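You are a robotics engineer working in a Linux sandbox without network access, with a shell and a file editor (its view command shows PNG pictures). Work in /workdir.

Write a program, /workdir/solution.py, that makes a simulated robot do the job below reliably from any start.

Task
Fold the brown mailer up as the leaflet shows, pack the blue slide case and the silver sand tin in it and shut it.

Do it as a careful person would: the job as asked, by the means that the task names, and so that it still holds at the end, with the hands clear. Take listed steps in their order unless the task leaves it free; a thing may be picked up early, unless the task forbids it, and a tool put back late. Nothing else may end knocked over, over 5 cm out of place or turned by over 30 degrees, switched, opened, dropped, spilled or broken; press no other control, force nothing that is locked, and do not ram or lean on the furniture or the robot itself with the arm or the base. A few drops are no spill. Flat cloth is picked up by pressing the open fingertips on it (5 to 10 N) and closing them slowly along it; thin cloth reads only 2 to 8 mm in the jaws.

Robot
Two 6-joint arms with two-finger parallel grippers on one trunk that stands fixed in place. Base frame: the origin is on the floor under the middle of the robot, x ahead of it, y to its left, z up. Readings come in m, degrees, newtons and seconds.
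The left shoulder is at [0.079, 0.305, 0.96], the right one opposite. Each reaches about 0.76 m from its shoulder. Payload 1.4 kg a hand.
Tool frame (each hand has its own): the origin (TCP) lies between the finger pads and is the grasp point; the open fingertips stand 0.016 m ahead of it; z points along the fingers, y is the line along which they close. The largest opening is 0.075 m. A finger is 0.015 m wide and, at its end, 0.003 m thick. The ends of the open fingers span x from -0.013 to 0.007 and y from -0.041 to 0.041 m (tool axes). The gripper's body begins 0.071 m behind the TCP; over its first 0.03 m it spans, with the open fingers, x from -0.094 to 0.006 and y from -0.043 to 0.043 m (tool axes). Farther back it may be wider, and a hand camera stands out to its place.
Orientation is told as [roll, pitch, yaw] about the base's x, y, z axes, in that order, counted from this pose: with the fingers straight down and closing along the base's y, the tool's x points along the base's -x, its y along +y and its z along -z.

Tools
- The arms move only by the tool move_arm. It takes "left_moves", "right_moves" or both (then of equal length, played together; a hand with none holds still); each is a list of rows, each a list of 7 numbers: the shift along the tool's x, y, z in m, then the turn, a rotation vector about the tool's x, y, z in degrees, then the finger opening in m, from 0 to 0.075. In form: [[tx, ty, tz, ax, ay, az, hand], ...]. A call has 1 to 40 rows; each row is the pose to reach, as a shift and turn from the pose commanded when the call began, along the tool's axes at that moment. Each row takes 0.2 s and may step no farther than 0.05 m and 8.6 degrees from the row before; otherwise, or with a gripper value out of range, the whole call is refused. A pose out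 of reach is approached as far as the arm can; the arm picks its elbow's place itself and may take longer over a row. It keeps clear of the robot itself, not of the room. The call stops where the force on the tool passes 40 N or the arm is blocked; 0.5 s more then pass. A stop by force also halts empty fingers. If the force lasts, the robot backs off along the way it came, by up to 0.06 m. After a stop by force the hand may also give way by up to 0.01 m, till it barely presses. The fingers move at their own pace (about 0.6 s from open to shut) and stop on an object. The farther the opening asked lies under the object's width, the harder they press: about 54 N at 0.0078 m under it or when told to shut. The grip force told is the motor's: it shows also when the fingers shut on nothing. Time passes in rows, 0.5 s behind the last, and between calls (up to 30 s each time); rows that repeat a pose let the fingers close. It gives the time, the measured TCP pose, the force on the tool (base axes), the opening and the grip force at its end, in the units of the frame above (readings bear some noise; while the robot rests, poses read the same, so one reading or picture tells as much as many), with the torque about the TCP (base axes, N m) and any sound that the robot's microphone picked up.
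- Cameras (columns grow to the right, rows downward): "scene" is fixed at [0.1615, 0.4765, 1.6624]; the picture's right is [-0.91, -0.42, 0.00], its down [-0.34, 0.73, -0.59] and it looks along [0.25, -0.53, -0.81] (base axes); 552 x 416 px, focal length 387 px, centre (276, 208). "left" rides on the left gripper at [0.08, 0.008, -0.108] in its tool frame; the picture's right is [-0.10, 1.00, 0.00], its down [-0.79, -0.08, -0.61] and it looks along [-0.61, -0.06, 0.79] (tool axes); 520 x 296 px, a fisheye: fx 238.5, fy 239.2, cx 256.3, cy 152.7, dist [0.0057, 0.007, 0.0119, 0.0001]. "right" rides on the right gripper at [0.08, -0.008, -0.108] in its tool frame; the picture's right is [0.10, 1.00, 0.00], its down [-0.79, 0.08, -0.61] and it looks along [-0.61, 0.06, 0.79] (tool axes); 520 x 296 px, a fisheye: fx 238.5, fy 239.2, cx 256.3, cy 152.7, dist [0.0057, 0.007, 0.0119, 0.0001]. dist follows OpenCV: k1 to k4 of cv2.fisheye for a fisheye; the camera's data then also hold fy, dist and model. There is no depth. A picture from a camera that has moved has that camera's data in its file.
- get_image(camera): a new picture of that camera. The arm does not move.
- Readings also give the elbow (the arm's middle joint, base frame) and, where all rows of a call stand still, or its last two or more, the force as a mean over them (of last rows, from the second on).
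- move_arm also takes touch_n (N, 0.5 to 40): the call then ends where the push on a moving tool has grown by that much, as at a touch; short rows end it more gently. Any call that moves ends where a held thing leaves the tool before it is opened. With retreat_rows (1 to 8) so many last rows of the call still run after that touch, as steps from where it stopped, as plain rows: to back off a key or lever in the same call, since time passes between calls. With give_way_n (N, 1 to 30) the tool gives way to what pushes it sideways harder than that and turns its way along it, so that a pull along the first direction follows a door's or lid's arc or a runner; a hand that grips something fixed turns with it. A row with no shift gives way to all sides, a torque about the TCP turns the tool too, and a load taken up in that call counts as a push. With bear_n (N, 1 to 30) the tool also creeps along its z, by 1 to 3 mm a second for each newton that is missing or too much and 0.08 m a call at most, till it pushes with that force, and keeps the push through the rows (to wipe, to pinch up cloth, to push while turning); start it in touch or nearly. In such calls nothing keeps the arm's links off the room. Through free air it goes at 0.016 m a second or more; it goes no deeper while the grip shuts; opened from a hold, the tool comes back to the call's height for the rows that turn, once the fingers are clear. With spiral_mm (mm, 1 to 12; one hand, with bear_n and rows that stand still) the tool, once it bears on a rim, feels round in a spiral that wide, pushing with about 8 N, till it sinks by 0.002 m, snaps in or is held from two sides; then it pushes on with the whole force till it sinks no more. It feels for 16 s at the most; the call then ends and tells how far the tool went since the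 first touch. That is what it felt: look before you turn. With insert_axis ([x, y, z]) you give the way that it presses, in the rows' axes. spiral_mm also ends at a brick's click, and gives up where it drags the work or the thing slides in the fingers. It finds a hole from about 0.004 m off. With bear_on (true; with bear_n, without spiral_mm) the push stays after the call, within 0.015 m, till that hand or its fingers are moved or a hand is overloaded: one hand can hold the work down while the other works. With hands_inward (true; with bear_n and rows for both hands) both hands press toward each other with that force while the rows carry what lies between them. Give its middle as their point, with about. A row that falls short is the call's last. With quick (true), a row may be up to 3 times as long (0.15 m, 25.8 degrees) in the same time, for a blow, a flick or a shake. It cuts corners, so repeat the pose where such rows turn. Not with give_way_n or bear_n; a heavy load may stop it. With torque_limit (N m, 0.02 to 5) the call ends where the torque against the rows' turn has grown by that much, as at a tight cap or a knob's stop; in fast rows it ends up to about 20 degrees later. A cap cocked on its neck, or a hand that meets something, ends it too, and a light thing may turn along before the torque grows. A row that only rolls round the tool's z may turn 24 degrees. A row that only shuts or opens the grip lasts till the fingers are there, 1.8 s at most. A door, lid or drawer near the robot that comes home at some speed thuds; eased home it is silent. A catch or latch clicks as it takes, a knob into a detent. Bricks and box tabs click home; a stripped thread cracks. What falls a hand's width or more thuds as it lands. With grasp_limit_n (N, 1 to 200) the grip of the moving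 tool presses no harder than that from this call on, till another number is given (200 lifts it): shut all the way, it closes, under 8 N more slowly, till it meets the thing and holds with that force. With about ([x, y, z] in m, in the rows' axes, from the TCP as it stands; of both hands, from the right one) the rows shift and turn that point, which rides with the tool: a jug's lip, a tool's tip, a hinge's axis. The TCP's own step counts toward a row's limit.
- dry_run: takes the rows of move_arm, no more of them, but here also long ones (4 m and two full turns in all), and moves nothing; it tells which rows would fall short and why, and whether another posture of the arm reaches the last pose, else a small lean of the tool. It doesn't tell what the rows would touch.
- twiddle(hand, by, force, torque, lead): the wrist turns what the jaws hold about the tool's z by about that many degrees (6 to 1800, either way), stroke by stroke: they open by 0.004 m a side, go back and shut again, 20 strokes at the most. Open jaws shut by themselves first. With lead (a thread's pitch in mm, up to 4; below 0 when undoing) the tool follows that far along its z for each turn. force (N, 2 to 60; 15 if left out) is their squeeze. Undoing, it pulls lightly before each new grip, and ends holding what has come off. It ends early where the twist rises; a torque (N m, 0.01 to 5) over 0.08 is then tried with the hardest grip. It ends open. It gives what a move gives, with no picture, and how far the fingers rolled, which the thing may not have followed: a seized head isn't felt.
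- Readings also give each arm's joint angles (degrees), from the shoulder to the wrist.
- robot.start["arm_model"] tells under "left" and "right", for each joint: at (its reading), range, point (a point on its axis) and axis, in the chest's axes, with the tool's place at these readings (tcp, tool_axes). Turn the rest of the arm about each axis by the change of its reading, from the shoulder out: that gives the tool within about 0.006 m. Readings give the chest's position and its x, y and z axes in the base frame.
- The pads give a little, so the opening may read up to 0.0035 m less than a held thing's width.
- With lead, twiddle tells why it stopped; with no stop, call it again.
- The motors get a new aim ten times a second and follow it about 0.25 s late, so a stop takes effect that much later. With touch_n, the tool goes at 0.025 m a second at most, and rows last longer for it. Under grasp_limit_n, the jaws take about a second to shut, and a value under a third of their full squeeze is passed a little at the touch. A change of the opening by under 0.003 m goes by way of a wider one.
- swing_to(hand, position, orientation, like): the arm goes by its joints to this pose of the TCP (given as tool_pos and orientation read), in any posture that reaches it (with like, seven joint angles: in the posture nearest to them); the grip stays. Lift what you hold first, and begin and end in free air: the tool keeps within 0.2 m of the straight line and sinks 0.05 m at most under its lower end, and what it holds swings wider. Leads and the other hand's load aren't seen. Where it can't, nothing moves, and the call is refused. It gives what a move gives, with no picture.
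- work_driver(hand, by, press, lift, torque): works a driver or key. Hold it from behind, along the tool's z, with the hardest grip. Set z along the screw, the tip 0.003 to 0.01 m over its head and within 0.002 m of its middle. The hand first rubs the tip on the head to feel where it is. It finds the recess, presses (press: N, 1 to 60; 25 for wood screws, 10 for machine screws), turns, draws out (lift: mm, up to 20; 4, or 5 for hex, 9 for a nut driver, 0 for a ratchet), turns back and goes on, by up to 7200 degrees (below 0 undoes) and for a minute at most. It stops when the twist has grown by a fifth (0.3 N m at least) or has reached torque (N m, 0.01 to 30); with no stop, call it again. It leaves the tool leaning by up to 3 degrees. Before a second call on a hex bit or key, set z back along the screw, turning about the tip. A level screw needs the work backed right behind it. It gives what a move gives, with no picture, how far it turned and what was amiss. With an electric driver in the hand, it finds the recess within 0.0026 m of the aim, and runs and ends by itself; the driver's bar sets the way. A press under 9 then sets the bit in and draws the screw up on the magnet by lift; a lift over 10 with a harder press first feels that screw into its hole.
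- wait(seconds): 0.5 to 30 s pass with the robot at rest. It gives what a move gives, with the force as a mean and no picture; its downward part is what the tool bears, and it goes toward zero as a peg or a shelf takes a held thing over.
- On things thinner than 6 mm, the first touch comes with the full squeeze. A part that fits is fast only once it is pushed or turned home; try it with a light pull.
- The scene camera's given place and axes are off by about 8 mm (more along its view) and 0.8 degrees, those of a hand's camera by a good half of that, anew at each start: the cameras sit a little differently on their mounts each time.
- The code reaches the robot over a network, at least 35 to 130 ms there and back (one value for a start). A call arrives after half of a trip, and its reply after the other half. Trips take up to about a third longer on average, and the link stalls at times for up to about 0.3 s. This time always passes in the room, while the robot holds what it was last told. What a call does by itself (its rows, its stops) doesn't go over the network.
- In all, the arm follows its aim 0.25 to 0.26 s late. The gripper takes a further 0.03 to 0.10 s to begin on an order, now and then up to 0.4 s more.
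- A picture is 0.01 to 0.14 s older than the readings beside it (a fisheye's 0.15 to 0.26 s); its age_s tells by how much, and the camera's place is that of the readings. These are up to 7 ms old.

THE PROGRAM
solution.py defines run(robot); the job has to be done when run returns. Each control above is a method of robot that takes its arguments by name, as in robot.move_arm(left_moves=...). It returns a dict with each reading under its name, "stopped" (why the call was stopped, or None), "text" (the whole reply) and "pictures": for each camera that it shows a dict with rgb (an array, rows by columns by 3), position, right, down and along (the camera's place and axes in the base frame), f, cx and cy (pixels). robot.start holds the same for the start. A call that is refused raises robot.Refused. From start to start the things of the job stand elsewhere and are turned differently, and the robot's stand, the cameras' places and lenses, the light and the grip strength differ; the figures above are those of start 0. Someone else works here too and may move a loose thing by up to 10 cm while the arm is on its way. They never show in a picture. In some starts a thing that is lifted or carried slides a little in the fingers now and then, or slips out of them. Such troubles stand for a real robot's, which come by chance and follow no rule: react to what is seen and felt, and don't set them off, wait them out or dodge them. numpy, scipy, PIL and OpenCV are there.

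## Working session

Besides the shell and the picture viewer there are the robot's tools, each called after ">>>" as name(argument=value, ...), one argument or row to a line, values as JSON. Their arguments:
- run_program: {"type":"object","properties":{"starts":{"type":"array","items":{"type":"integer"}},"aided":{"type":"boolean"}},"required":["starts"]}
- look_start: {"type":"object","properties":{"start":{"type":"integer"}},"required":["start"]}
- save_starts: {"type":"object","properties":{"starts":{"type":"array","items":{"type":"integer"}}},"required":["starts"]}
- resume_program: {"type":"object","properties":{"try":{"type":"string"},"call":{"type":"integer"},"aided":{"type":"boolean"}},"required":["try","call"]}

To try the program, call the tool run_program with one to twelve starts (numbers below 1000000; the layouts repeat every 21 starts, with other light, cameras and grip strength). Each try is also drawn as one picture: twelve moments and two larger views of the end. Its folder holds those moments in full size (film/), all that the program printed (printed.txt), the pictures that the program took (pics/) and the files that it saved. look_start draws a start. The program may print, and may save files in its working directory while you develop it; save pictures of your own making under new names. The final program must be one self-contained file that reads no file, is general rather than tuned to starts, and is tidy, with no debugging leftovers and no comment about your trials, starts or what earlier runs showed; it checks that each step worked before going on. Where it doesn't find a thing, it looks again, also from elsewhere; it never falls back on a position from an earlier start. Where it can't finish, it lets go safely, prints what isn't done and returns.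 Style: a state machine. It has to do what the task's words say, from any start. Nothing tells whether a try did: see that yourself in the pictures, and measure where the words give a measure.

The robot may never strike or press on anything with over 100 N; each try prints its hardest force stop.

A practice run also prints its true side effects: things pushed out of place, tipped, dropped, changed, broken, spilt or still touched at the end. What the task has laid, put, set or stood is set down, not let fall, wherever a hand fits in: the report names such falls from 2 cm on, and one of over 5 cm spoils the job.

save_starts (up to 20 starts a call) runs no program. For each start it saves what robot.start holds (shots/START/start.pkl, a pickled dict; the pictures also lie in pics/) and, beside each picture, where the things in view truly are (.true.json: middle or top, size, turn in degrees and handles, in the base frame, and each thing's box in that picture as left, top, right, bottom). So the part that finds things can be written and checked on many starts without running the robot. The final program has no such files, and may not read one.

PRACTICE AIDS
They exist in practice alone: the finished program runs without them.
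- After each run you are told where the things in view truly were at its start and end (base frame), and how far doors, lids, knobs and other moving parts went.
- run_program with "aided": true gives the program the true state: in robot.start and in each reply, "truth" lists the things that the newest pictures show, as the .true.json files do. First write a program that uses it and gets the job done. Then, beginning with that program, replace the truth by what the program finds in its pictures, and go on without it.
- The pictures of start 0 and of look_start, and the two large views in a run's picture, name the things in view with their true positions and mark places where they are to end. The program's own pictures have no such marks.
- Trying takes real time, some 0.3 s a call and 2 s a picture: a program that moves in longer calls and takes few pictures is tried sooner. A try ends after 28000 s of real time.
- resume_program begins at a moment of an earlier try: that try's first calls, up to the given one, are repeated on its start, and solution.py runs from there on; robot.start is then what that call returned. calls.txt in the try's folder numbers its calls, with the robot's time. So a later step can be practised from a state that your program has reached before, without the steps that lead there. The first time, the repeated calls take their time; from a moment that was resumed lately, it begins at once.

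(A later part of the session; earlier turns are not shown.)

```bash
cd /workdir; cat src/i_lid.py src/j_plan.py
```

```text
    # ------------------------------------------------------------ lid
    def lean(self):
        return self.mailer.angles['back'] + self.mailer.angles['lid'] - 90

    def fold_wing(self, side):
        """One hand pinches the lid while the other sweeps a wing nearly flat onto it, so that it springs back to square."""
        holder, hand, name = HANDS[side < 0], HANDS[side > 0], 'wing' + '-+'[side > 0]
        upto, self.guesses = 158 + 4 * self.tries['fold_wing', side], [{name: angle} for angle in (0, 30, 60, 90)]

        def grasp():
            return self.spot('lid', -48 * side, 200)[0], rotv([1, 0, 0], self.lean()) @ aim(90 - 90 * side, 45, 180)

        def axes(angle):
            return aim(90 + side * np.interp(angle, [0, 160], [78, 35]), 55, 180)

        def at(angle):
            point, normal = self.spot(name, 121 * side, 178, 0, **{name: angle})
            force = normal * np.clip(28 + 0.5 * angle, 0, max(1.7 * angle, 0)) / 44
            return self.bear(hand, point, normal, axes(angle), force), self.way(holder, held, R, -force - UP)

        def sweep(angles, **options):
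            ways = [at(angle) for angle in angles]
            self.move({hand: [way[0] for way in ways], holder: [way[1] for way in ways]}, step=15, **options)

        held, R = grasp()
        self.fly(holder, self.way(holder, held + [-85 * side, 3, 32], R, grip=OPEN))
        self.see(holder)
        self.fly(hand, self.way(hand, self.spot(name, 140 * side, 182, -28)[0], axes(0), grip=0))
        self.see(hand)
        held, R = grasp()
        self.go(holder, self.way(holder, held + [-22 * side, 3, 28], R), self.way(holder, held, R), step=20)
        self.go(holder, *[self.way(holder, held, R, grip=w) for w in (45, 25, 12, 0)], hold=3, loose=True)
        self.say('pinched', holder)
        self.go(hand, self.way(hand, self.spot(name, 121 * side, 178, -16)[0], axes(0)), step=15)
        for part in (range(0, 61, 10), range(70, 121, 10), range(130, upto, 8)):
            sweep(part)
            self.say('sweep', hand, holder)
        sweep([upto], hold=8)
        self.say('swept', hand, holder)
        sweep([145, 130, 115, 100, 85])
        self.go(hand, self.way(hand, self.spot(name, 130 * side, 178, -30, **{name: 85})[0], axes(85)), hold=1)
        self.let_go(holder, (-22 * side, 3, 28), 50)
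        self.go(holder, self.way(holder, held + [-85 * side, 3, 32], R))
        self.unsure(3, 2, lid=(0, 3), tuck=(12, 5), **{name: (95, 8)})
        self.see(hand)
        self.see(holder)
        self.guesses = []

    def hold_wall(self, side, force=13.0):
        """Press a side wall down, near its front end; returns what makes the command that also withstands a push."""
        hand, R, at = HANDS[side > 0], aim(90 + 90 * side, 42, 0), np.array([-4.0, 0, 16])
        self.fly(hand, self.way(hand, (112 * side, -22, 95), R, grip=0, at=at))
        self.see(hand)
        place = np.array([87 * side, -22, 66])
        self.settle(hand, place + 5 * UP, R, at=at, step=15)
        self.go(hand, self.way(hand, place, R, at=at), self.way(hand, place, R, -force * UP, at=at), step=5)
        self.say('holding', hand, at=at)
        return lambda push: self.way(hand, place, R, -force * UP - push * [0.6, 0.6, 0], at=at)

    def bend_tuck(self, side=1):
        hand, self.guesses = HANDS[side > 0], [{'tuck': 15}, {'tuck': 45}]

        def at(tuck, lid=0.0, back=0.0, grip=None):
            lid += self.mailer.angles['lid']
            R = rotv([1, 0, 0], self.mailer.angles['back'] - 90 + lid + tuck) @ aim(90 + 90 * side, 45, 180)
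            push = np.clip(2.6 * (tuck - 15), 0, 43 + 0.78 * tuck) / 105
            return self.way(hand, self.spot('tuck', 42 * side, 246, tuck=tuck, lid=lid)[0] - back * R[:, 2], R, (0, push, 0), grip)

        self.hold_wall(-side)
        self.fly(hand, at(self.mailer.angles['tuck'], back=70, grip=OPEN))
        self.see(hand)
        start = self.mailer.angles['tuck']
        self.go(hand, at(start), step=20)
        self.go(hand, *[at(start, grip=w) for w in (45, 25, 12, 0)], hold=3, loose=True)
        self.say('pinched', hand)
        self.go(hand, *[at(a, -a / 9) for a in range(25, 91, 8)], turn=5, hold=5)
        self.say('bent', hand)
        self.go(hand, *[at(a, -a / 18) for a in range(80, 44, -9)], turn=5)
        R = self.pose(hand)[1]
        self.let_go(hand, -65 * R[:, 2], 20)
        self.unsure(1.5, 1, lid=(0, 3), tuck=(45, 8))
        self.see(hand)
        self.lift(OTHER[hand], 25)
        for hand in HANDS:
            self.rest(hand)

    def tuck_clearance(self, tuck):
        """How far inside the front wall the tuck's edge passes as the lid comes down."""
        edges = np.array([self.spot('tuck', 0, 279.5, 0, lid=lid, tuck=tuck)[0] for lid in range(85, 25, -6)])
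        return np.interp(65, edges[:, 2], edges[:, 1]) + 52.6

    def close(self, side=1):
        """The open fingers straddle the crease between lid and tuck, bend the tuck in behind the front wall and bring the lid down."""
        hand, holder, rest = HANDS[side > 0], HANDS[side < 0], dict(self.mailer.angles)
        x, corner, level = -40 * side, np.array([7.0, 0, 16]), 180 - rest['back']
        self.guesses = [{'lid': lid, 'tuck': tuck} for lid, tuck in ((5, 48), (20, 62), (40, 60), (level - 35, 65), (level - 14, 88), (level, 88))]
        brace = self.hold_wall(-side, 17)

        def axes(roll):
            return rotv([1, 0, 0], roll) @ aim(90 + 90 * side, 40, 180)

        def straddle(lean, tuck, gap=0.0):
            """Place, axes, force and opening with one fingertip on the tuck and the other on the lid, or behind it."""
            lid = lean + 90 - rest['back']
            (on_lid, inward), (on_tuck, normal) = (self.spot(name, x, y, -gap, lid=lid, tuck=tuck) for name, y in (('lid', 190), ('tuck', 256)))
            roll = max(lean + tuck / 2 - 90, -25)
            back = rotv([1, 0, 0], roll) @ [0, 1, 0]
            opening = np.clip((on_lid - on_tuck) @ inward / min(back @ inward, -0.05), 25, OPEN)
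            moments = [np.clip(2.6 * (angle - rest[name]), 0, 44 + 0.8 * angle) for name, angle in (('lid', lid), ('tuck', tuck))]
            push = moments[1] / 34
            force = push * normal + inward * (moments[0] - push * (34 + 104.7 * np.cos(np.radians(tuck)))) / 95
            return on_tuck + back * opening / 2, axes(roll), force * (gap == 0), opening

        def on_lid(lean, roll, opening, force):
            point, inward = self.spot('lid', x, 186, 0, lid=lean + 90 - self.mailer.angles['back'])
            return point - rotv([1, 0, 0], roll) @ [0, opening / 2, 0], axes(roll), force * inward, opening

        def play(steps, **options):
            self.move({hand: [self.way(hand, *step, at=corner) for step in steps], holder: [brace(step[2]) for step in steps]}, loose=True, **options)

        def sweep(*stops):
            stops = [told, *stops]
            play([straddle(*stop) for a, b in zip(stops, stops[1:]) for stop in np.linspace(a, b, int(np.abs(b - a).max() / 3.5) + 2)[1:]], hold=1)
            return stops[-1]

        self.fly(hand, self.way(hand, *straddle(self.lean(), rest['tuck'], 28), at=corner))
        self.see(hand)
        told, rest = np.array([self.lean(), self.mailer.angles['tuck']]), dict(self.mailer.angles)
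        self.go(hand, self.way(hand, *straddle(*told, 5), at=corner), step=10)
        told = seen = sweep(*np.maximum(told, [[20, told[1] + 8], [32, 64], [40, 82]]))
        for attempt in range(5):
            self.say('close', hand, holder, at=corner)
            self.unsure(1, 0.7, back=(87, 3), lid=(seen[0] + 3, 6), tuck=(seen[1], 7))
            self.see(holder)
            seen = np.array([self.lean(), self.mailer.angles['tuck']])
            needed = next((tuck for tuck in range(100, 118) if self.tuck_clearance(tuck) > 3.5), 118)
            self.say('seen %s needed %d told %s' % (seen, needed, told))
            if seen[1] > needed - 3:
                break
            step = np.clip([48, needed] - seen, [-6, 0], [10, 16])
            told, seen = sweep(told + step), seen + step
        else:
            raise Trouble('the tuck does not bend in')
        told = sweep(told + [58 - seen[0], 1], told + [65 - seen[0], 0])
        self.say('in', hand, holder, at=corner)
        _, _, _, opening = straddle(*told)
        roll = told[0] + told[1] / 2 - 90
        play([on_lid(*stop) for stop in ((68, roll - 8, opening + 8, 1.5), (72, 8, 56, 1.5), (78, -4, 62, 2), (84, -12, 62, 2), (90, -16, 62, 2.5))], step=5, turn=4, hold=8)
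        self.say('pressed', hand, holder, at=corner)
        self.lift(hand, 70)
        self.lift(holder, 70)
        self.unsure(1.5, 1, lid=(level, 6), tuck=(88, 4))
        self.inspect()
        self.shut = self.lean() > 84 and self.mailer.angles['tuck'] > 75
        self.say('end lean %.0f %s' % (self.lean(), {k: round(self.mailer.angles[k]) for k in ('back', 'lid', 'tuck')}))

    # ------------------------------------------------------------ the state machine
    def next_state(self):
        """The first step that is not done, by what has been seen and heard."""
        angles = self.mailer.angles
        if len(self.items) < len(SIZE):
            return 'survey',
        if not self.locked and (angles['front'] < 70 or angles['back'] < 62):
            if angles['front'] < 25 and not (self.laid_out() and all(map(self.at_hand, SIZE))):
                return 'lay_out',
            return ('scoop_tuck',) if angles['tuck'] < 7 else ('raise_walls',)
        if abs(wrap(self.mailer.yaw + 90)) > 30:
            return 'turn_box',
        for side in (1, -1):
            if side not in self.locked:
                return 'build_side', side
        for name in (TIN, CASE):
            if name not in self.packed:
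                return 'pack', name
        if self.shut:
            return 'done',
        for side in (1, -1):
            if angles['wing' + '-+'[side > 0]] < 87 and self.lean() < 20:
                return 'fold_wing', side
        return ('bend_tuck',) if angles['tuck'] < 32 else ('close',)

    def withdraw(self):
        """Let go of whatever is held and take both hands away."""
        for hand in sorted(HANDS, key=lambda hand: self.reading[hand + '_grasp_force'] > 3 and self.opening(hand) > 1):
            for action in (self.back_off, self.rest):
                try:
                    action(hand)
                except (Trouble, self.robot.Refused):
                    self.command[hand] = (*self.read_pose(hand), self.command[hand][2])

    def back_off(self, hand):
        p, R = self.read_pose(hand)
        opening = min(self.opening(hand) + 14, OPEN) if self.opening(hand) > 1 else 0
        if self.clearance(hand, self.joints(hand), opening, self.obstacles(hand)) < 30:
            self.go(hand, (p, R, opening), hold=3, loose=True, grasp_limit_n=200)
            self.go(hand, (p - 10 * R[:, 2] + 3 * UP, R, None), (p - 70 * R[:, 2] + 10 * UP, R, None), step=15, loose=True)

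    def inspect(self):
        """Find the mailer afresh with both hands' cameras, and tell which of the guesses at its creases holds."""
        views = []
        for hand in HANDS:
            self.rest(hand)
        for hand in HANDS:
            with contextlib.suppress(Trouble):
                self.fly(hand, (*forward(hand, self.viewpoints(hand, 1)[0])[:2], OPEN))
            views.append(self.picture(hand))
            self.rest(hand)
        if self.recognise(views, self.guesses or [{}]) < 0.5:
            found, _ = search_mailer(self.belief.corrected(views[0])[0], self.mailer, np.arange(-60, 61, 4))
            self.belief.assume(PLACE, [found.x, found.y, found.yaw], [8, 8, 4])
            if self.recognise(views, self.guesses or [{}]) < 0.5:
                raise Trouble('the mailer is not in sight')
        self.guesses = []

    def recover(self):
        self.withdraw()
        if self.table is not None:
            self.unsure(8, 4)
            self.inspect()

    def work(self):
        state = self.next_state()
        while state != ('done',) and self.tries[state] < TRIES.get(state[0], 3):
            self.tries[state] += 1
            try:
                getattr(self, state[0])(*state[1:])
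                state = self.next_state()
                self.save('%d' % self.robot.n + '_'.join(map(str, state)).replace(' ', ''))
            except (Trouble, self.robot.Refused) as trouble:
                self.say('TROUBLE %s' % trouble)
                print(f'{state[0]}: {trouble}')
                state = 'recover',
        self.withdraw()
        print('The mailer is folded up, packed and shut.' if self.shut else f'Not done: {", ".join(self.undone())}.')

    def undone(self):
        folding = [] if len(self.locked) == 2 else ['the mailer is not folded up']
        return folding + [f'the {name} is not packed' for name in SIZE if name not in self.packed] + ['the lid is not shut']
```

```bash
cd /workdir; cat src/a_head.py src/b_model.py src/e_rig.py
```

```text
"""Fold the brown mailer, pack the slide case and the sand tin in it and shut it.

Lengths are in mm, angles in degrees and forces in N; only the calls to the robot use metres.
"""
import collections
import contextlib
import copy
import itertools
import re

import cv2
import numpy as np
from scipy import ndimage
from scipy.spatial.distance import cdist
from scipy.spatial.transform import Rotation as Rot

TABLE = 740.0
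UP = np.array([0.0, 0.0, 1.0])
HANDS = ('left', 'right')
SIDE = {'left': 1, 'right': -1}
OTHER = {'left': 'right', 'right': 'left'}


class Trouble(Exception):
    """A step that can't be carried out as things stand."""


# ---------------------------------------------------------------- geometry
def turn_by(vector):
    return Rot.from_rotvec(np.radians(vector)).as_matrix()


def turn_of(R):
    return np.degrees(Rot.from_matrix(R).as_rotvec())


def rotv(axis, angle):
    return turn_by(np.asarray(axis, float) * angle / np.linalg.norm(axis))


def unit(azimuth):
    return np.array([np.cos(np.radians(azimuth)), np.sin(np.radians(azimuth)), 0.0])


def wrap(angle, period=360):
    return (angle + period / 2) % period - period / 2


def aim(azimuth, tilt, roll):
    """Tool axes: fingers tilted from straight down toward an azimuth; roll 0 has the camera above, 90 to the left."""
    return rotv(UP, azimuth) @ rotv([0, 1, 0], -tilt) @ rotv(UP, roll) @ np.diag([1.0, -1.0, -1.0])


# ---------------------------------------------------------------- the arms
RANGES = np.array([[-148, 173], [-88, 118], [2, 175], [-88, 88], [2, 178], [-118, 118]], float)
STIFFNESS = np.array([180.0, 220.0, 180.0, 11.0, 10.5, 11.0]) * 1000    # N mm per radian
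MIRROR = {'right': np.eye(3), 'left': np.diag([1.0, -1.0, 1.0])}
SHOULDER = np.array([60.0, -300.0, 960.0])
WRIST = np.array([-44.0, 0.0, -166.3])
UPPER_ARM, FOREARM, WRIST_LINK, ELBOW_KINK = 264.0, 252.2, 74.0, 13.75
TIP = np.array([1.0, 0.0, 16.0])
OPEN = 75.0


def inverse(hand, p, R):
    """Joint angles for a pose of the TCP, and how far they stay from their limits (below 0: out of reach)."""
    M = MIRROR[hand]
    p, R = M @ p, M @ R @ M
    w = p + R @ WRIST - SHOULDER
    swing = np.degrees(np.arctan2(w[1], w[0]))
    ahead, z = unit(swing), R[:, 2]
    pitch = np.arctan2(z @ ahead, z[2]) % (2 * np.pi)
    r, h = w @ ahead - 20 - WRIST_LINK * np.sin(pitch), w[2] - WRIST_LINK * np.cos(pitch)
    bend = np.arccos(np.clip((r * r + h * h - UPPER_ARM ** 2 - FOREARM ** 2) / (2 * UPPER_ARM * FOREARM), -1, 1))
    lift = np.arctan2(r, h) - np.arctan2(FOREARM * np.sin(bend), UPPER_ARM + FOREARM * np.cos(bend))
    elbow = bend + np.radians(ELBOW_KINK)
    x0 = np.cos(pitch) * ahead - np.sin(pitch) * UP
    q = np.r_[swing, np.degrees([lift, elbow, pitch - lift - elbow, np.arccos(np.clip(z @ unit(swing + 90), -1, 1)),
                                 np.arctan2(np.cross(x0, R[:, 0]) @ z, x0 @ R[:, 0])])]
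    return q, min((q - RANGES[:, 0]).min(), (RANGES[:, 1] - q).min(), UPPER_ARM + FOREARM - np.hypot(r, h))


def skeleton(q):
    """The right arm's shoulder, elbow, cuff and wrist, and the axis of the wrist's side joint."""
    def direction(angle):
        return np.sin(np.radians(angle)) * unit(q[0]) + np.cos(np.radians(angle)) * UP

    shoulder = SHOULDER + 20 * unit(q[0])
    elbow = shoulder + UPPER_ARM * direction(q[1])
    cuff = elbow + FOREARM * direction(q[1] + q[2] - ELBOW_KINK)
    return shoulder, elbow, cuff, cuff + WRIST_LINK * direction(q[1:4].sum()), direction(q[1:4].sum() + 90)


def forward(hand, q):
    """The TCP's place, the tool's axes, and the Jacobian (mm and radians per radian)."""
    shoulder, elbow, cuff, wrist, x0 = skeleton(q)
    across = unit(q[0] + 90)
    z = rotv(x0, q[4] - 90) @ (wrist - cuff) / WRIST_LINK
    x = rotv(z, q[5]) @ x0
    R = np.column_stack([x, np.cross(z, x), z])
    p = wrist - R @ WRIST
    axes = np.array([UP, across, across, across, x0, z])
    sweep = np.cross(axes, p - np.array([SHOULDER, shoulder, elbow, cuff, wrist, wrist]))
    M = MIRROR[hand]
    return M @ p, M @ R @ M, np.vstack([M @ sweep.T, np.linalg.det(M) * M @ axes.T])


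def leverage(hand, q, at):
    """Joint torques (N mm) for each newton that the tool's point `at` exerts."""
    _, R, J = forward(hand, q)
    return J[:3].T + np.cross(J[3:].T, R @ at)


# ---------------------------------------------------------------- the mailer
# Box frame, mm: origin under the middle of the base, x along its long side, y toward the lid, z up.
CARD = 3.0


def flip(points, sx=1, sy=1):
    return [(sx * x, sy * y) for x, y in points]


def symmetric(half):
    return half + flip(half, -1)[::-1]


def make_panels():
    """name -> (parent, point on the crease, direction away from the crease, outline), all as laid flat."""
    notch = [(10.5 * np.sin(a), -117.3 + 10.5 * np.cos(a)) for a in np.radians([22, 56, 90])]
    corner = [(51.5 + 22 * np.cos(a), 257.5 + 22 * np.sin(a)) for a in np.radians([0, 30, 60, 90])]
    ear = [(85, 57.5), (131, 57.5), (135.5, 62), (135.5, 99.5), (110, 114), (85, 115)]
    wing = [(77, 119.5), (84, 120), (95, 124), (105, 130.5), (120, 148), (131.5, 163), (131.5, 195), (79, 215), (77, 215)]
    inner = [(158, 52), (219.5, 48.5), (219.5, 38), (222.5, 37), (222.5, 20), (219.5, 19)]
    panels = {
        'base': (None, (0, 0), (0, 0), symmetric([(88.3, -54.1), (88.3, 54.1)])),
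        'front': ('base', (0, -54.1), (0, -1), symmetric(notch + [(85, -117.3), (85, -54.1)])),
        'back': ('base', (0, 54.1), (0, 1), symmetric([(85, 54.1), (85, 117)])),
        'lid': ('back', (0, 117), (0, 1), symmetric([(77, 117), (77, 215), (78.5, 215.5), (78.5, 221.7)])),
        'tuck': ('lid', (0, 221.7), (0, 1), symmetric([(73.5, 221.7)] + corner)),
    }
    for s, k in ((1, '+'), (-1, '-')):
        panels['wing' + k] = ('lid', (77 * s, 0), (s, 0), flip(wing, s))
        panels['front_ear' + k] = ('front', (85 * s, 0), (s, 0), flip(ear, s, -1))
        panels['back_ear' + k] = ('back', (85 * s, 0), (s, 0), flip(ear, s))
        panels['outer' + k] = ('base', (88.3 * s, 0), (s, 0), flip([(88.3, -55.5), (151.4, -55.5), (151.4, 55.5), (88.3, 55.5)], s))
        panels['top' + k] = ('outer' + k, (151.4 * s, 0), (s, 0), flip([(151.4, -52), (158, -52), (158, 52), (151.4, 52)], s))
        panels['inner' + k] = ('top' + k, (158 * s, 0), (s, 0), flip(inner + flip(inner, 1, -1)[::-1], s))
    return {n: (parent, np.array([*at, CARD / 2]), np.array([*out, 0.0]), np.array(outline, float))
            for n, (parent, at, out, outline) in panels.items()}


PANELS = make_panels()
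CREASES = [n for n in PANELS if n != 'base']


def fold(angles):
    """name -> (R, t) that takes a panel's flat coordinates to the box frame."""
    poses = {'base': (np.eye(3), np.zeros(3))}
    for name in CREASES:
        parent, at, out, _ = PANELS[name]
        R = rotv([out[1], -out[0], 0], angles.get(name, 0.0))
        Rp, tp = poses[parent]
        poses[name] = (Rp @ R, Rp @ (at - R @ at) + tp)
    return poses


def on_panel(angles, name, x, y, z=CARD / 2):
    R, t = fold(angles)[name]
    return R @ [x, y, z] + t


# ---------------------------------------------------------------- moving and looking
def hull(opening):
    """Boxes (lower and upper corner, tool axes) that enclose a hand."""
    boxes = [[(-94, -43, -101), (6, 43, -71)], [(-80, -36, -200), (-8, 36, -101)], [(0, -22, -130), (96, 22, -96)]]
    for back, thick, low, high in ((-13, 4, 6, 16), (-23, 7, -10, 6), (-35, 13, -27, -10), (-55, 18, -50, -27), (-77, 23, -71, -50)):
        boxes += [[(back, opening / 2, low), (7, opening / 2 + thick, high)], [(back, -opening / 2 - thick, low), (7, -opening / 2, high)]]
    return np.array(boxes, float)


def hull_points(opening, count=2):
    grid = np.mgrid[0:1:count * 1j, 0:1:count * 1j, 0:1:count * 1j].reshape(3, -1).T
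    return np.vstack([low + grid * (high - low) for low, high in hull(opening)])


def panel_points(name):
    outline = PANELS[name][3]
    grid = np.mgrid[outline[:, 0].min():outline[:, 0].max():14, outline[:, 1].min():outline[:, 1].max():14].reshape(2, -1).T
    rim = [np.linspace(a, b, int(np.linalg.norm(b - a) / 14) + 1, endpoint=False) for a, b in zip(outline, np.roll(outline, -1, 0))]
    return np.vstack([grid[covers(name, grid)], *rim]) @ np.eye(2, 3) + UP * CARD / 2


LIMB = 38.0
PANEL_POINTS = [panel_points(name) for name in NAMES]
RAISES = np.array([[0, 0, 0, 0, 0, 0], [0, -8, 0, 8, 0, 0], [0, -18, 2, 14, 0, 0], [0, -25, 22, 0, 0, 0], [0, -35, 5, 10, 0, 0],
                   [0, 0, -25, 22, 0, 0], [0, -12, -30, 38, 0, 0]], float)


class Rig:
    """The robot's arms and cameras, worked in the mailer's frame through what is known of their errors."""

    def __init__(self, robot):
        self.robot, self.reading, self.belief = robot, robot.start, Belief()
        self.command = {hand: (*self.read_pose(hand), min(self.opening(hand), OPEN)) for hand in HANDS}
        self.tones, self.mounts, self.others, self.holds = {}, {hand: [] for hand in HANDS}, {}, {}
        self.mailer, self.view, self.clicks = self.belief.mailer(), None, 0

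    def read_pose(self, hand):
        turn = Rot.from_euler('xyz', self.reading[hand + '_orientation'], degrees=True).as_matrix()
        return np.array(self.reading[hand + '_tool_pos']) * 1000, turn @ np.diag([-1.0, 1.0, -1.0])

    def opening(self, hand):
        return self.reading[hand + '_grip_width'] * 1000

    def joints(self, hand):
        return inverse(hand, *self.read_pose(hand))[0]

    def pose(self, hand, at=TIP):
        """Where a point of the tool is, and the tool's axes, in the mailer's frame."""
        p, R, _ = self.belief.true_pose(hand, self.joints(hand))
        return (p + R @ at - self.mailer.origin) @ self.mailer.axes, self.mailer.axes.T @ R

    def force(self, hand, at=TIP):
        """The force that a point of the tool exerts (mailer's frame), from how far the soft joints lag."""
        q, trust = self.joints(hand), np.array([1, 1, 1, 8, 8, 8.0])
        torque = STIFFNESS * np.radians(inverse(hand, *self.command[hand][:2])[0] - q)
        return np.linalg.lstsq(leverage(hand, q, at) * trust[:, None], torque * trust, rcond=None)[0] @ self.mailer.axes

    def posture(self, hand, place, R, at=TIP):
        axes = self.mailer.axes
        return self.belief.joints_for(hand, self.mailer.origin + axes @ (place - R @ at), axes @ R)

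    def way(self, hand, place, R, force=(0, 0, 0), grip=None, at=TIP):
        """The command that puts a point of the tool at a place of the mailer's frame, exerting a force there."""
        q, margin = self.posture(hand, place, R, at)
        if margin < 0:
            raise Trouble(f'the {hand} arm does not reach {np.round(place)}')
        return *forward(hand, q + np.degrees(leverage(hand, q, at) @ self.mailer.axes @ force / STIFFNESS))[:2], grip

    def rows(self, hand, ways, step, turn):
        rows, (p0, R0, grip) = [], self.command[hand]
        for p, R, opening in ways:
            swing, grip = turn_of(R0.T @ R), grip if opening is None else opening
            count = int(max(np.linalg.norm(p - p0) / step, np.linalg.norm(swing) / turn)) + 1
            rows += [(p0 + (p - p0) * i / count, R0 @ turn_by(swing * i / count), grip) for i in range(1, count + 1)]
            p0, R0 = p, R
        return rows

    def move(self, ways, step=45.0, turn=8.0, hold=0, loose=False, **options):
        """Play each hand's list of commands; raises Trouble where the robot stops. With `loose`, card may leave the fingers."""
        rows = {hand: self.rows(hand, ways[hand], step, turn) for hand in ways}
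        count = max(map(len, rows.values())) + hold
        rows = {hand: mine + mine[-1:] * (count - len(mine)) for hand, mine in rows.items()}
        for first in range(0, count, 40):
            moves = {}
            for hand, mine in rows.items():
                p0, R0, _ = self.command[hand]
                moves[hand + '_moves'] = [np.r_[(p - p0) @ R0 / 1000, turn_of(R0.T @ R), grip / 1000].tolist()
                                          for p, R, grip in mine[first:first + 40]]
                self.command[hand] = mine[first:first + 40][-1]
            self.reading = self.robot.move_arm(**moves, **options)
            self.clicks += str(self.reading.get('heard')).count('click')
            why = self.reading['stopped'] or next((key for key in self.reading if 'out of reach' in key), None)
            if why:
                for hand in rows:
                    self.command[hand] = (*self.read_pose(hand), self.command[hand][2])
                row = re.search(r'row (\d+)', why)
                if loose and row and 'left the tool' in why:
                    done = first + int(row.group(1))
                    return self.move({hand: mine[done:] or mine[-1:] for hand, mine in rows.items()}, step, turn, 0, done < count, **options)
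                raise Trouble(f'the robot stopped: {why}')

    def go(self, hand, *ways, **options):
        self.move({hand: ways}, **options)

    def settle(self, hand, place, R, force=(0, 0, 0), at=TIP, **options):
        """Go to a place and make up for the arm's lag; returns the shift that this took."""
        shift = np.zeros(3)
        for _ in range(4):
            self.go(hand, self.way(hand, place + shift, R, force, at=at), **options)
            miss = place - self.pose(hand, at)[0]
            if np.linalg.norm(miss) < 1.3:
                break
            shift = shift + np.clip(miss, -5, 5)
        return shift

    def grip(self, hand, opening, **options):
        self.go(hand, (*self.command[hand][:2], opening), **options)

    def wait(self, seconds):
        self.reading = self.robot.wait(seconds=seconds)

    def limbs(self, hand, q):
        """The middles of balls that enclose the forearm and the wrist with its motor."""
        _, elbow, cuff, wrist, back = skeleton(q)
        balls = np.vstack([np.linspace(elbow, cuff, 7)[2:], (cuff + wrist) / 2, wrist, wrist - 35 * back, wrist - 66 * back]) @ MIRROR[hand]
        (read_p, read_R, _), (p, R, _) = forward(hand, q), self.belief.true_pose(hand, q)
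        return (balls - read_p) @ read_R @ R.T + p

    def obstacles(self, hand, but=None):
        other = OTHER[hand]
        p, R, _ = self.belief.true_pose(other, self.joints(other))
        card = [points @ Rn.T + t for points, Rn, t in zip(PANEL_POINTS, *self.mailer.panels())]
        skin = (self.limbs(other, self.joints(other))[:, None] + LIMB * np.vstack([np.eye(3), -np.eye(3)])).reshape(-1, 3)
        return np.vstack([*card, hull_points(self.opening(other), 3) @ R.T + p, skin, *[points for name, points in self.others.items() if name != but]])

    def clearance(self, hand, q, opening, obstacles, floor=TABLE):
        p, R, _ = self.belief.true_pose(hand, q)
        boxes, corners, near = hull(opening), hull_points(opening) @ R.T + p, (obstacles - p) @ R
        near = near[np.abs(near - [0, 0, -90]).max(1) < 160][:, None]
        gaps = np.linalg.norm(np.maximum(np.maximum(boxes[:, 0] - near, near - boxes[:, 1]), 0), axis=2)
        trunk = np.maximum(corners[:, 0] - 120, corners[:, 2] - 895).min()
        balls = self.limbs(hand, q)
        arm = min(cdist(balls, obstacles).min(), balls[:, 2].min() - TABLE) - LIMB
        return min(gaps.min(initial=60), corners[:, 2].min() - floor, trunk, arm)

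    def route(self, hand, goal, opening, room=25.0):
        """Postures from the present one to the goal: straight in the joints where that is clear, else over the top."""
        start, obstacles = inverse(hand, *self.command[hand][:2])[0], self.obstacles(hand)
        ends = [self.clearance(hand, q, opening, obstacles) for q in (start, goal)]
        best = (-np.inf, None)
        for i, j in sorted(np.ndindex(len(RAISES), len(RAISES)), key=sum):
            stops = np.clip([start, start + RAISES[i], goal + RAISES[j], goal], *RANGES.T)
            path = np.vstack([np.linspace(a, b, int(np.abs(b - a).max() / 5) + 2)[1:] for a, b in zip(stops, stops[1:]) if (a != b).any()] or [goal])
            places = np.array([forward(hand, q)[0] for q in (start, *path)])
            gone = np.cumsum(np.linalg.norm(np.diff(places, axis=0), axis=1))
            needed = np.minimum(room, np.minimum(ends[0] + 0.15 * gone, ends[1] + 0.15 * (gone[-1] - gone)))
            spare = np.inf
            for q, need in zip(path, needed):
                spare = min(spare, self.clearance(hand, q, opening, obstacles) - need)
                if spare < best[0]:
                    break
            best = max(best, (spare, path), key=lambda option: option[0])
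            if spare > -3:
                break
        if best[0] < 5 - room:
            raise Trouble(f'the {hand} hand finds no free way')
        return best[1]

    def fly(self, hand, way):
        """Go through free air to a command."""
        grip = self.command[hand][2] if way[2] is None else way[2]
        path = self.route(hand, inverse(hand, *way[:2])[0], grip)
        self.go(hand, *[(*forward(hand, q)[:2], grip) for q in path], hold=1)

    def rest(self, hand, azimuth=0):
        self.fly(hand, (np.array([300.0, 420.0 * SIDE[hand], 930.0]), aim(azimuth, 0, 180), OPEN))

    def picture(self, camera):
        view = View(self.robot.get_image(camera=camera)['pictures'][camera], self.tones.get(camera), self.mailer if camera in HANDS else None)
        self.tones[camera] = view.tone
        if camera in HANDS:
            view.pivot, axes = self.read_pose(camera)
            view.hand, view.joints = camera, self.joints(camera)
            if self.opening(camera) > OPEN - 1 and len(self.mounts[camera]) < 5:
                self.mounts[camera] += [e for e in [mount_error(view, view.pivot, axes)] if e is not None]
            view.p = view.p + axes @ np.median(self.mounts[camera] or [np.zeros(3)], axis=0)
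        return view

    def look(self, camera, search=False):
        """Take a picture and learn from it; with `search`, or where the mailer isn't as expected, seek it all over the table."""
        view = self.picture(camera)
        share = 0.0 if search else self.belief.observe(view)
        if share <= 0.45:
            trial = copy.deepcopy(self.belief)
            found, match = search_mailer(trial.corrected(view)[0], trial.mailer(), np.arange(-40, 41, 4))
            if np.linalg.norm(found.origin - trial.mailer().origin) > 45 or not search:
                trial.loosen(PLACE, [30, 30, 15])
            share = trial.observe(view, trial.drawn_to(view, found))
            if share > 0.6:
                self.belief = trial
        self.mailer, self.view = self.belief.mailer(), view
        return share

    def see(self, hand):
        """Look before going on; raises Trouble where no camera finds the mailer about where it should be."""
        before = self.belief.mean[PLACE].copy()
        if not any(self.look(camera) > 0.45 for camera in (hand, OTHER[hand], 'scene')):
            raise Trouble('the mailer is not in sight')
        if (np.abs(self.belief.mean[PLACE] - before) > [22, 22, 11]).any():
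            raise Trouble('the mailer is not where it was')

    def recognise(self, views, guesses):
        """Adopt, of several guesses at some creases' angles, the one that fits the views best; returns its share of edges found."""
        trials = []
        for guess in guesses:
            trial = copy.deepcopy(self.belief)
            for name, angle in guess.items():
                trial.assume(CREASE[name], angle, 8)
            trials.append((max([trial.observe(view) for view in views]), trial))
        share, trial = max(trials, key=lambda option: option[1].score)
        if share > 0.45:
            self.belief, self.mailer = trial, trial.mailer()
        return share

    def require(self, **limits):
        """Raise Trouble unless each of these creases is seen bent by at least so much."""
        for name, least in limits.items():
            if self.mailer.angles[name] < least:
                raise Trouble(f'the crease "{name}" stands at only {self.mailer.angles[name]:.0f} degrees')

    def unsure(self, place=0.0, turn=0.0, **creases):
        """Note that the mailer may have slid and turned by so much, and give creases a new (angle, doubt)."""
        self.belief.loosen(PLACE, [place, place, turn])
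        for name, (angle, doubt) in creases.items():
            self.belief.assume(CREASE[name], angle, doubt)
        self.mailer = self.belief.mailer()
```

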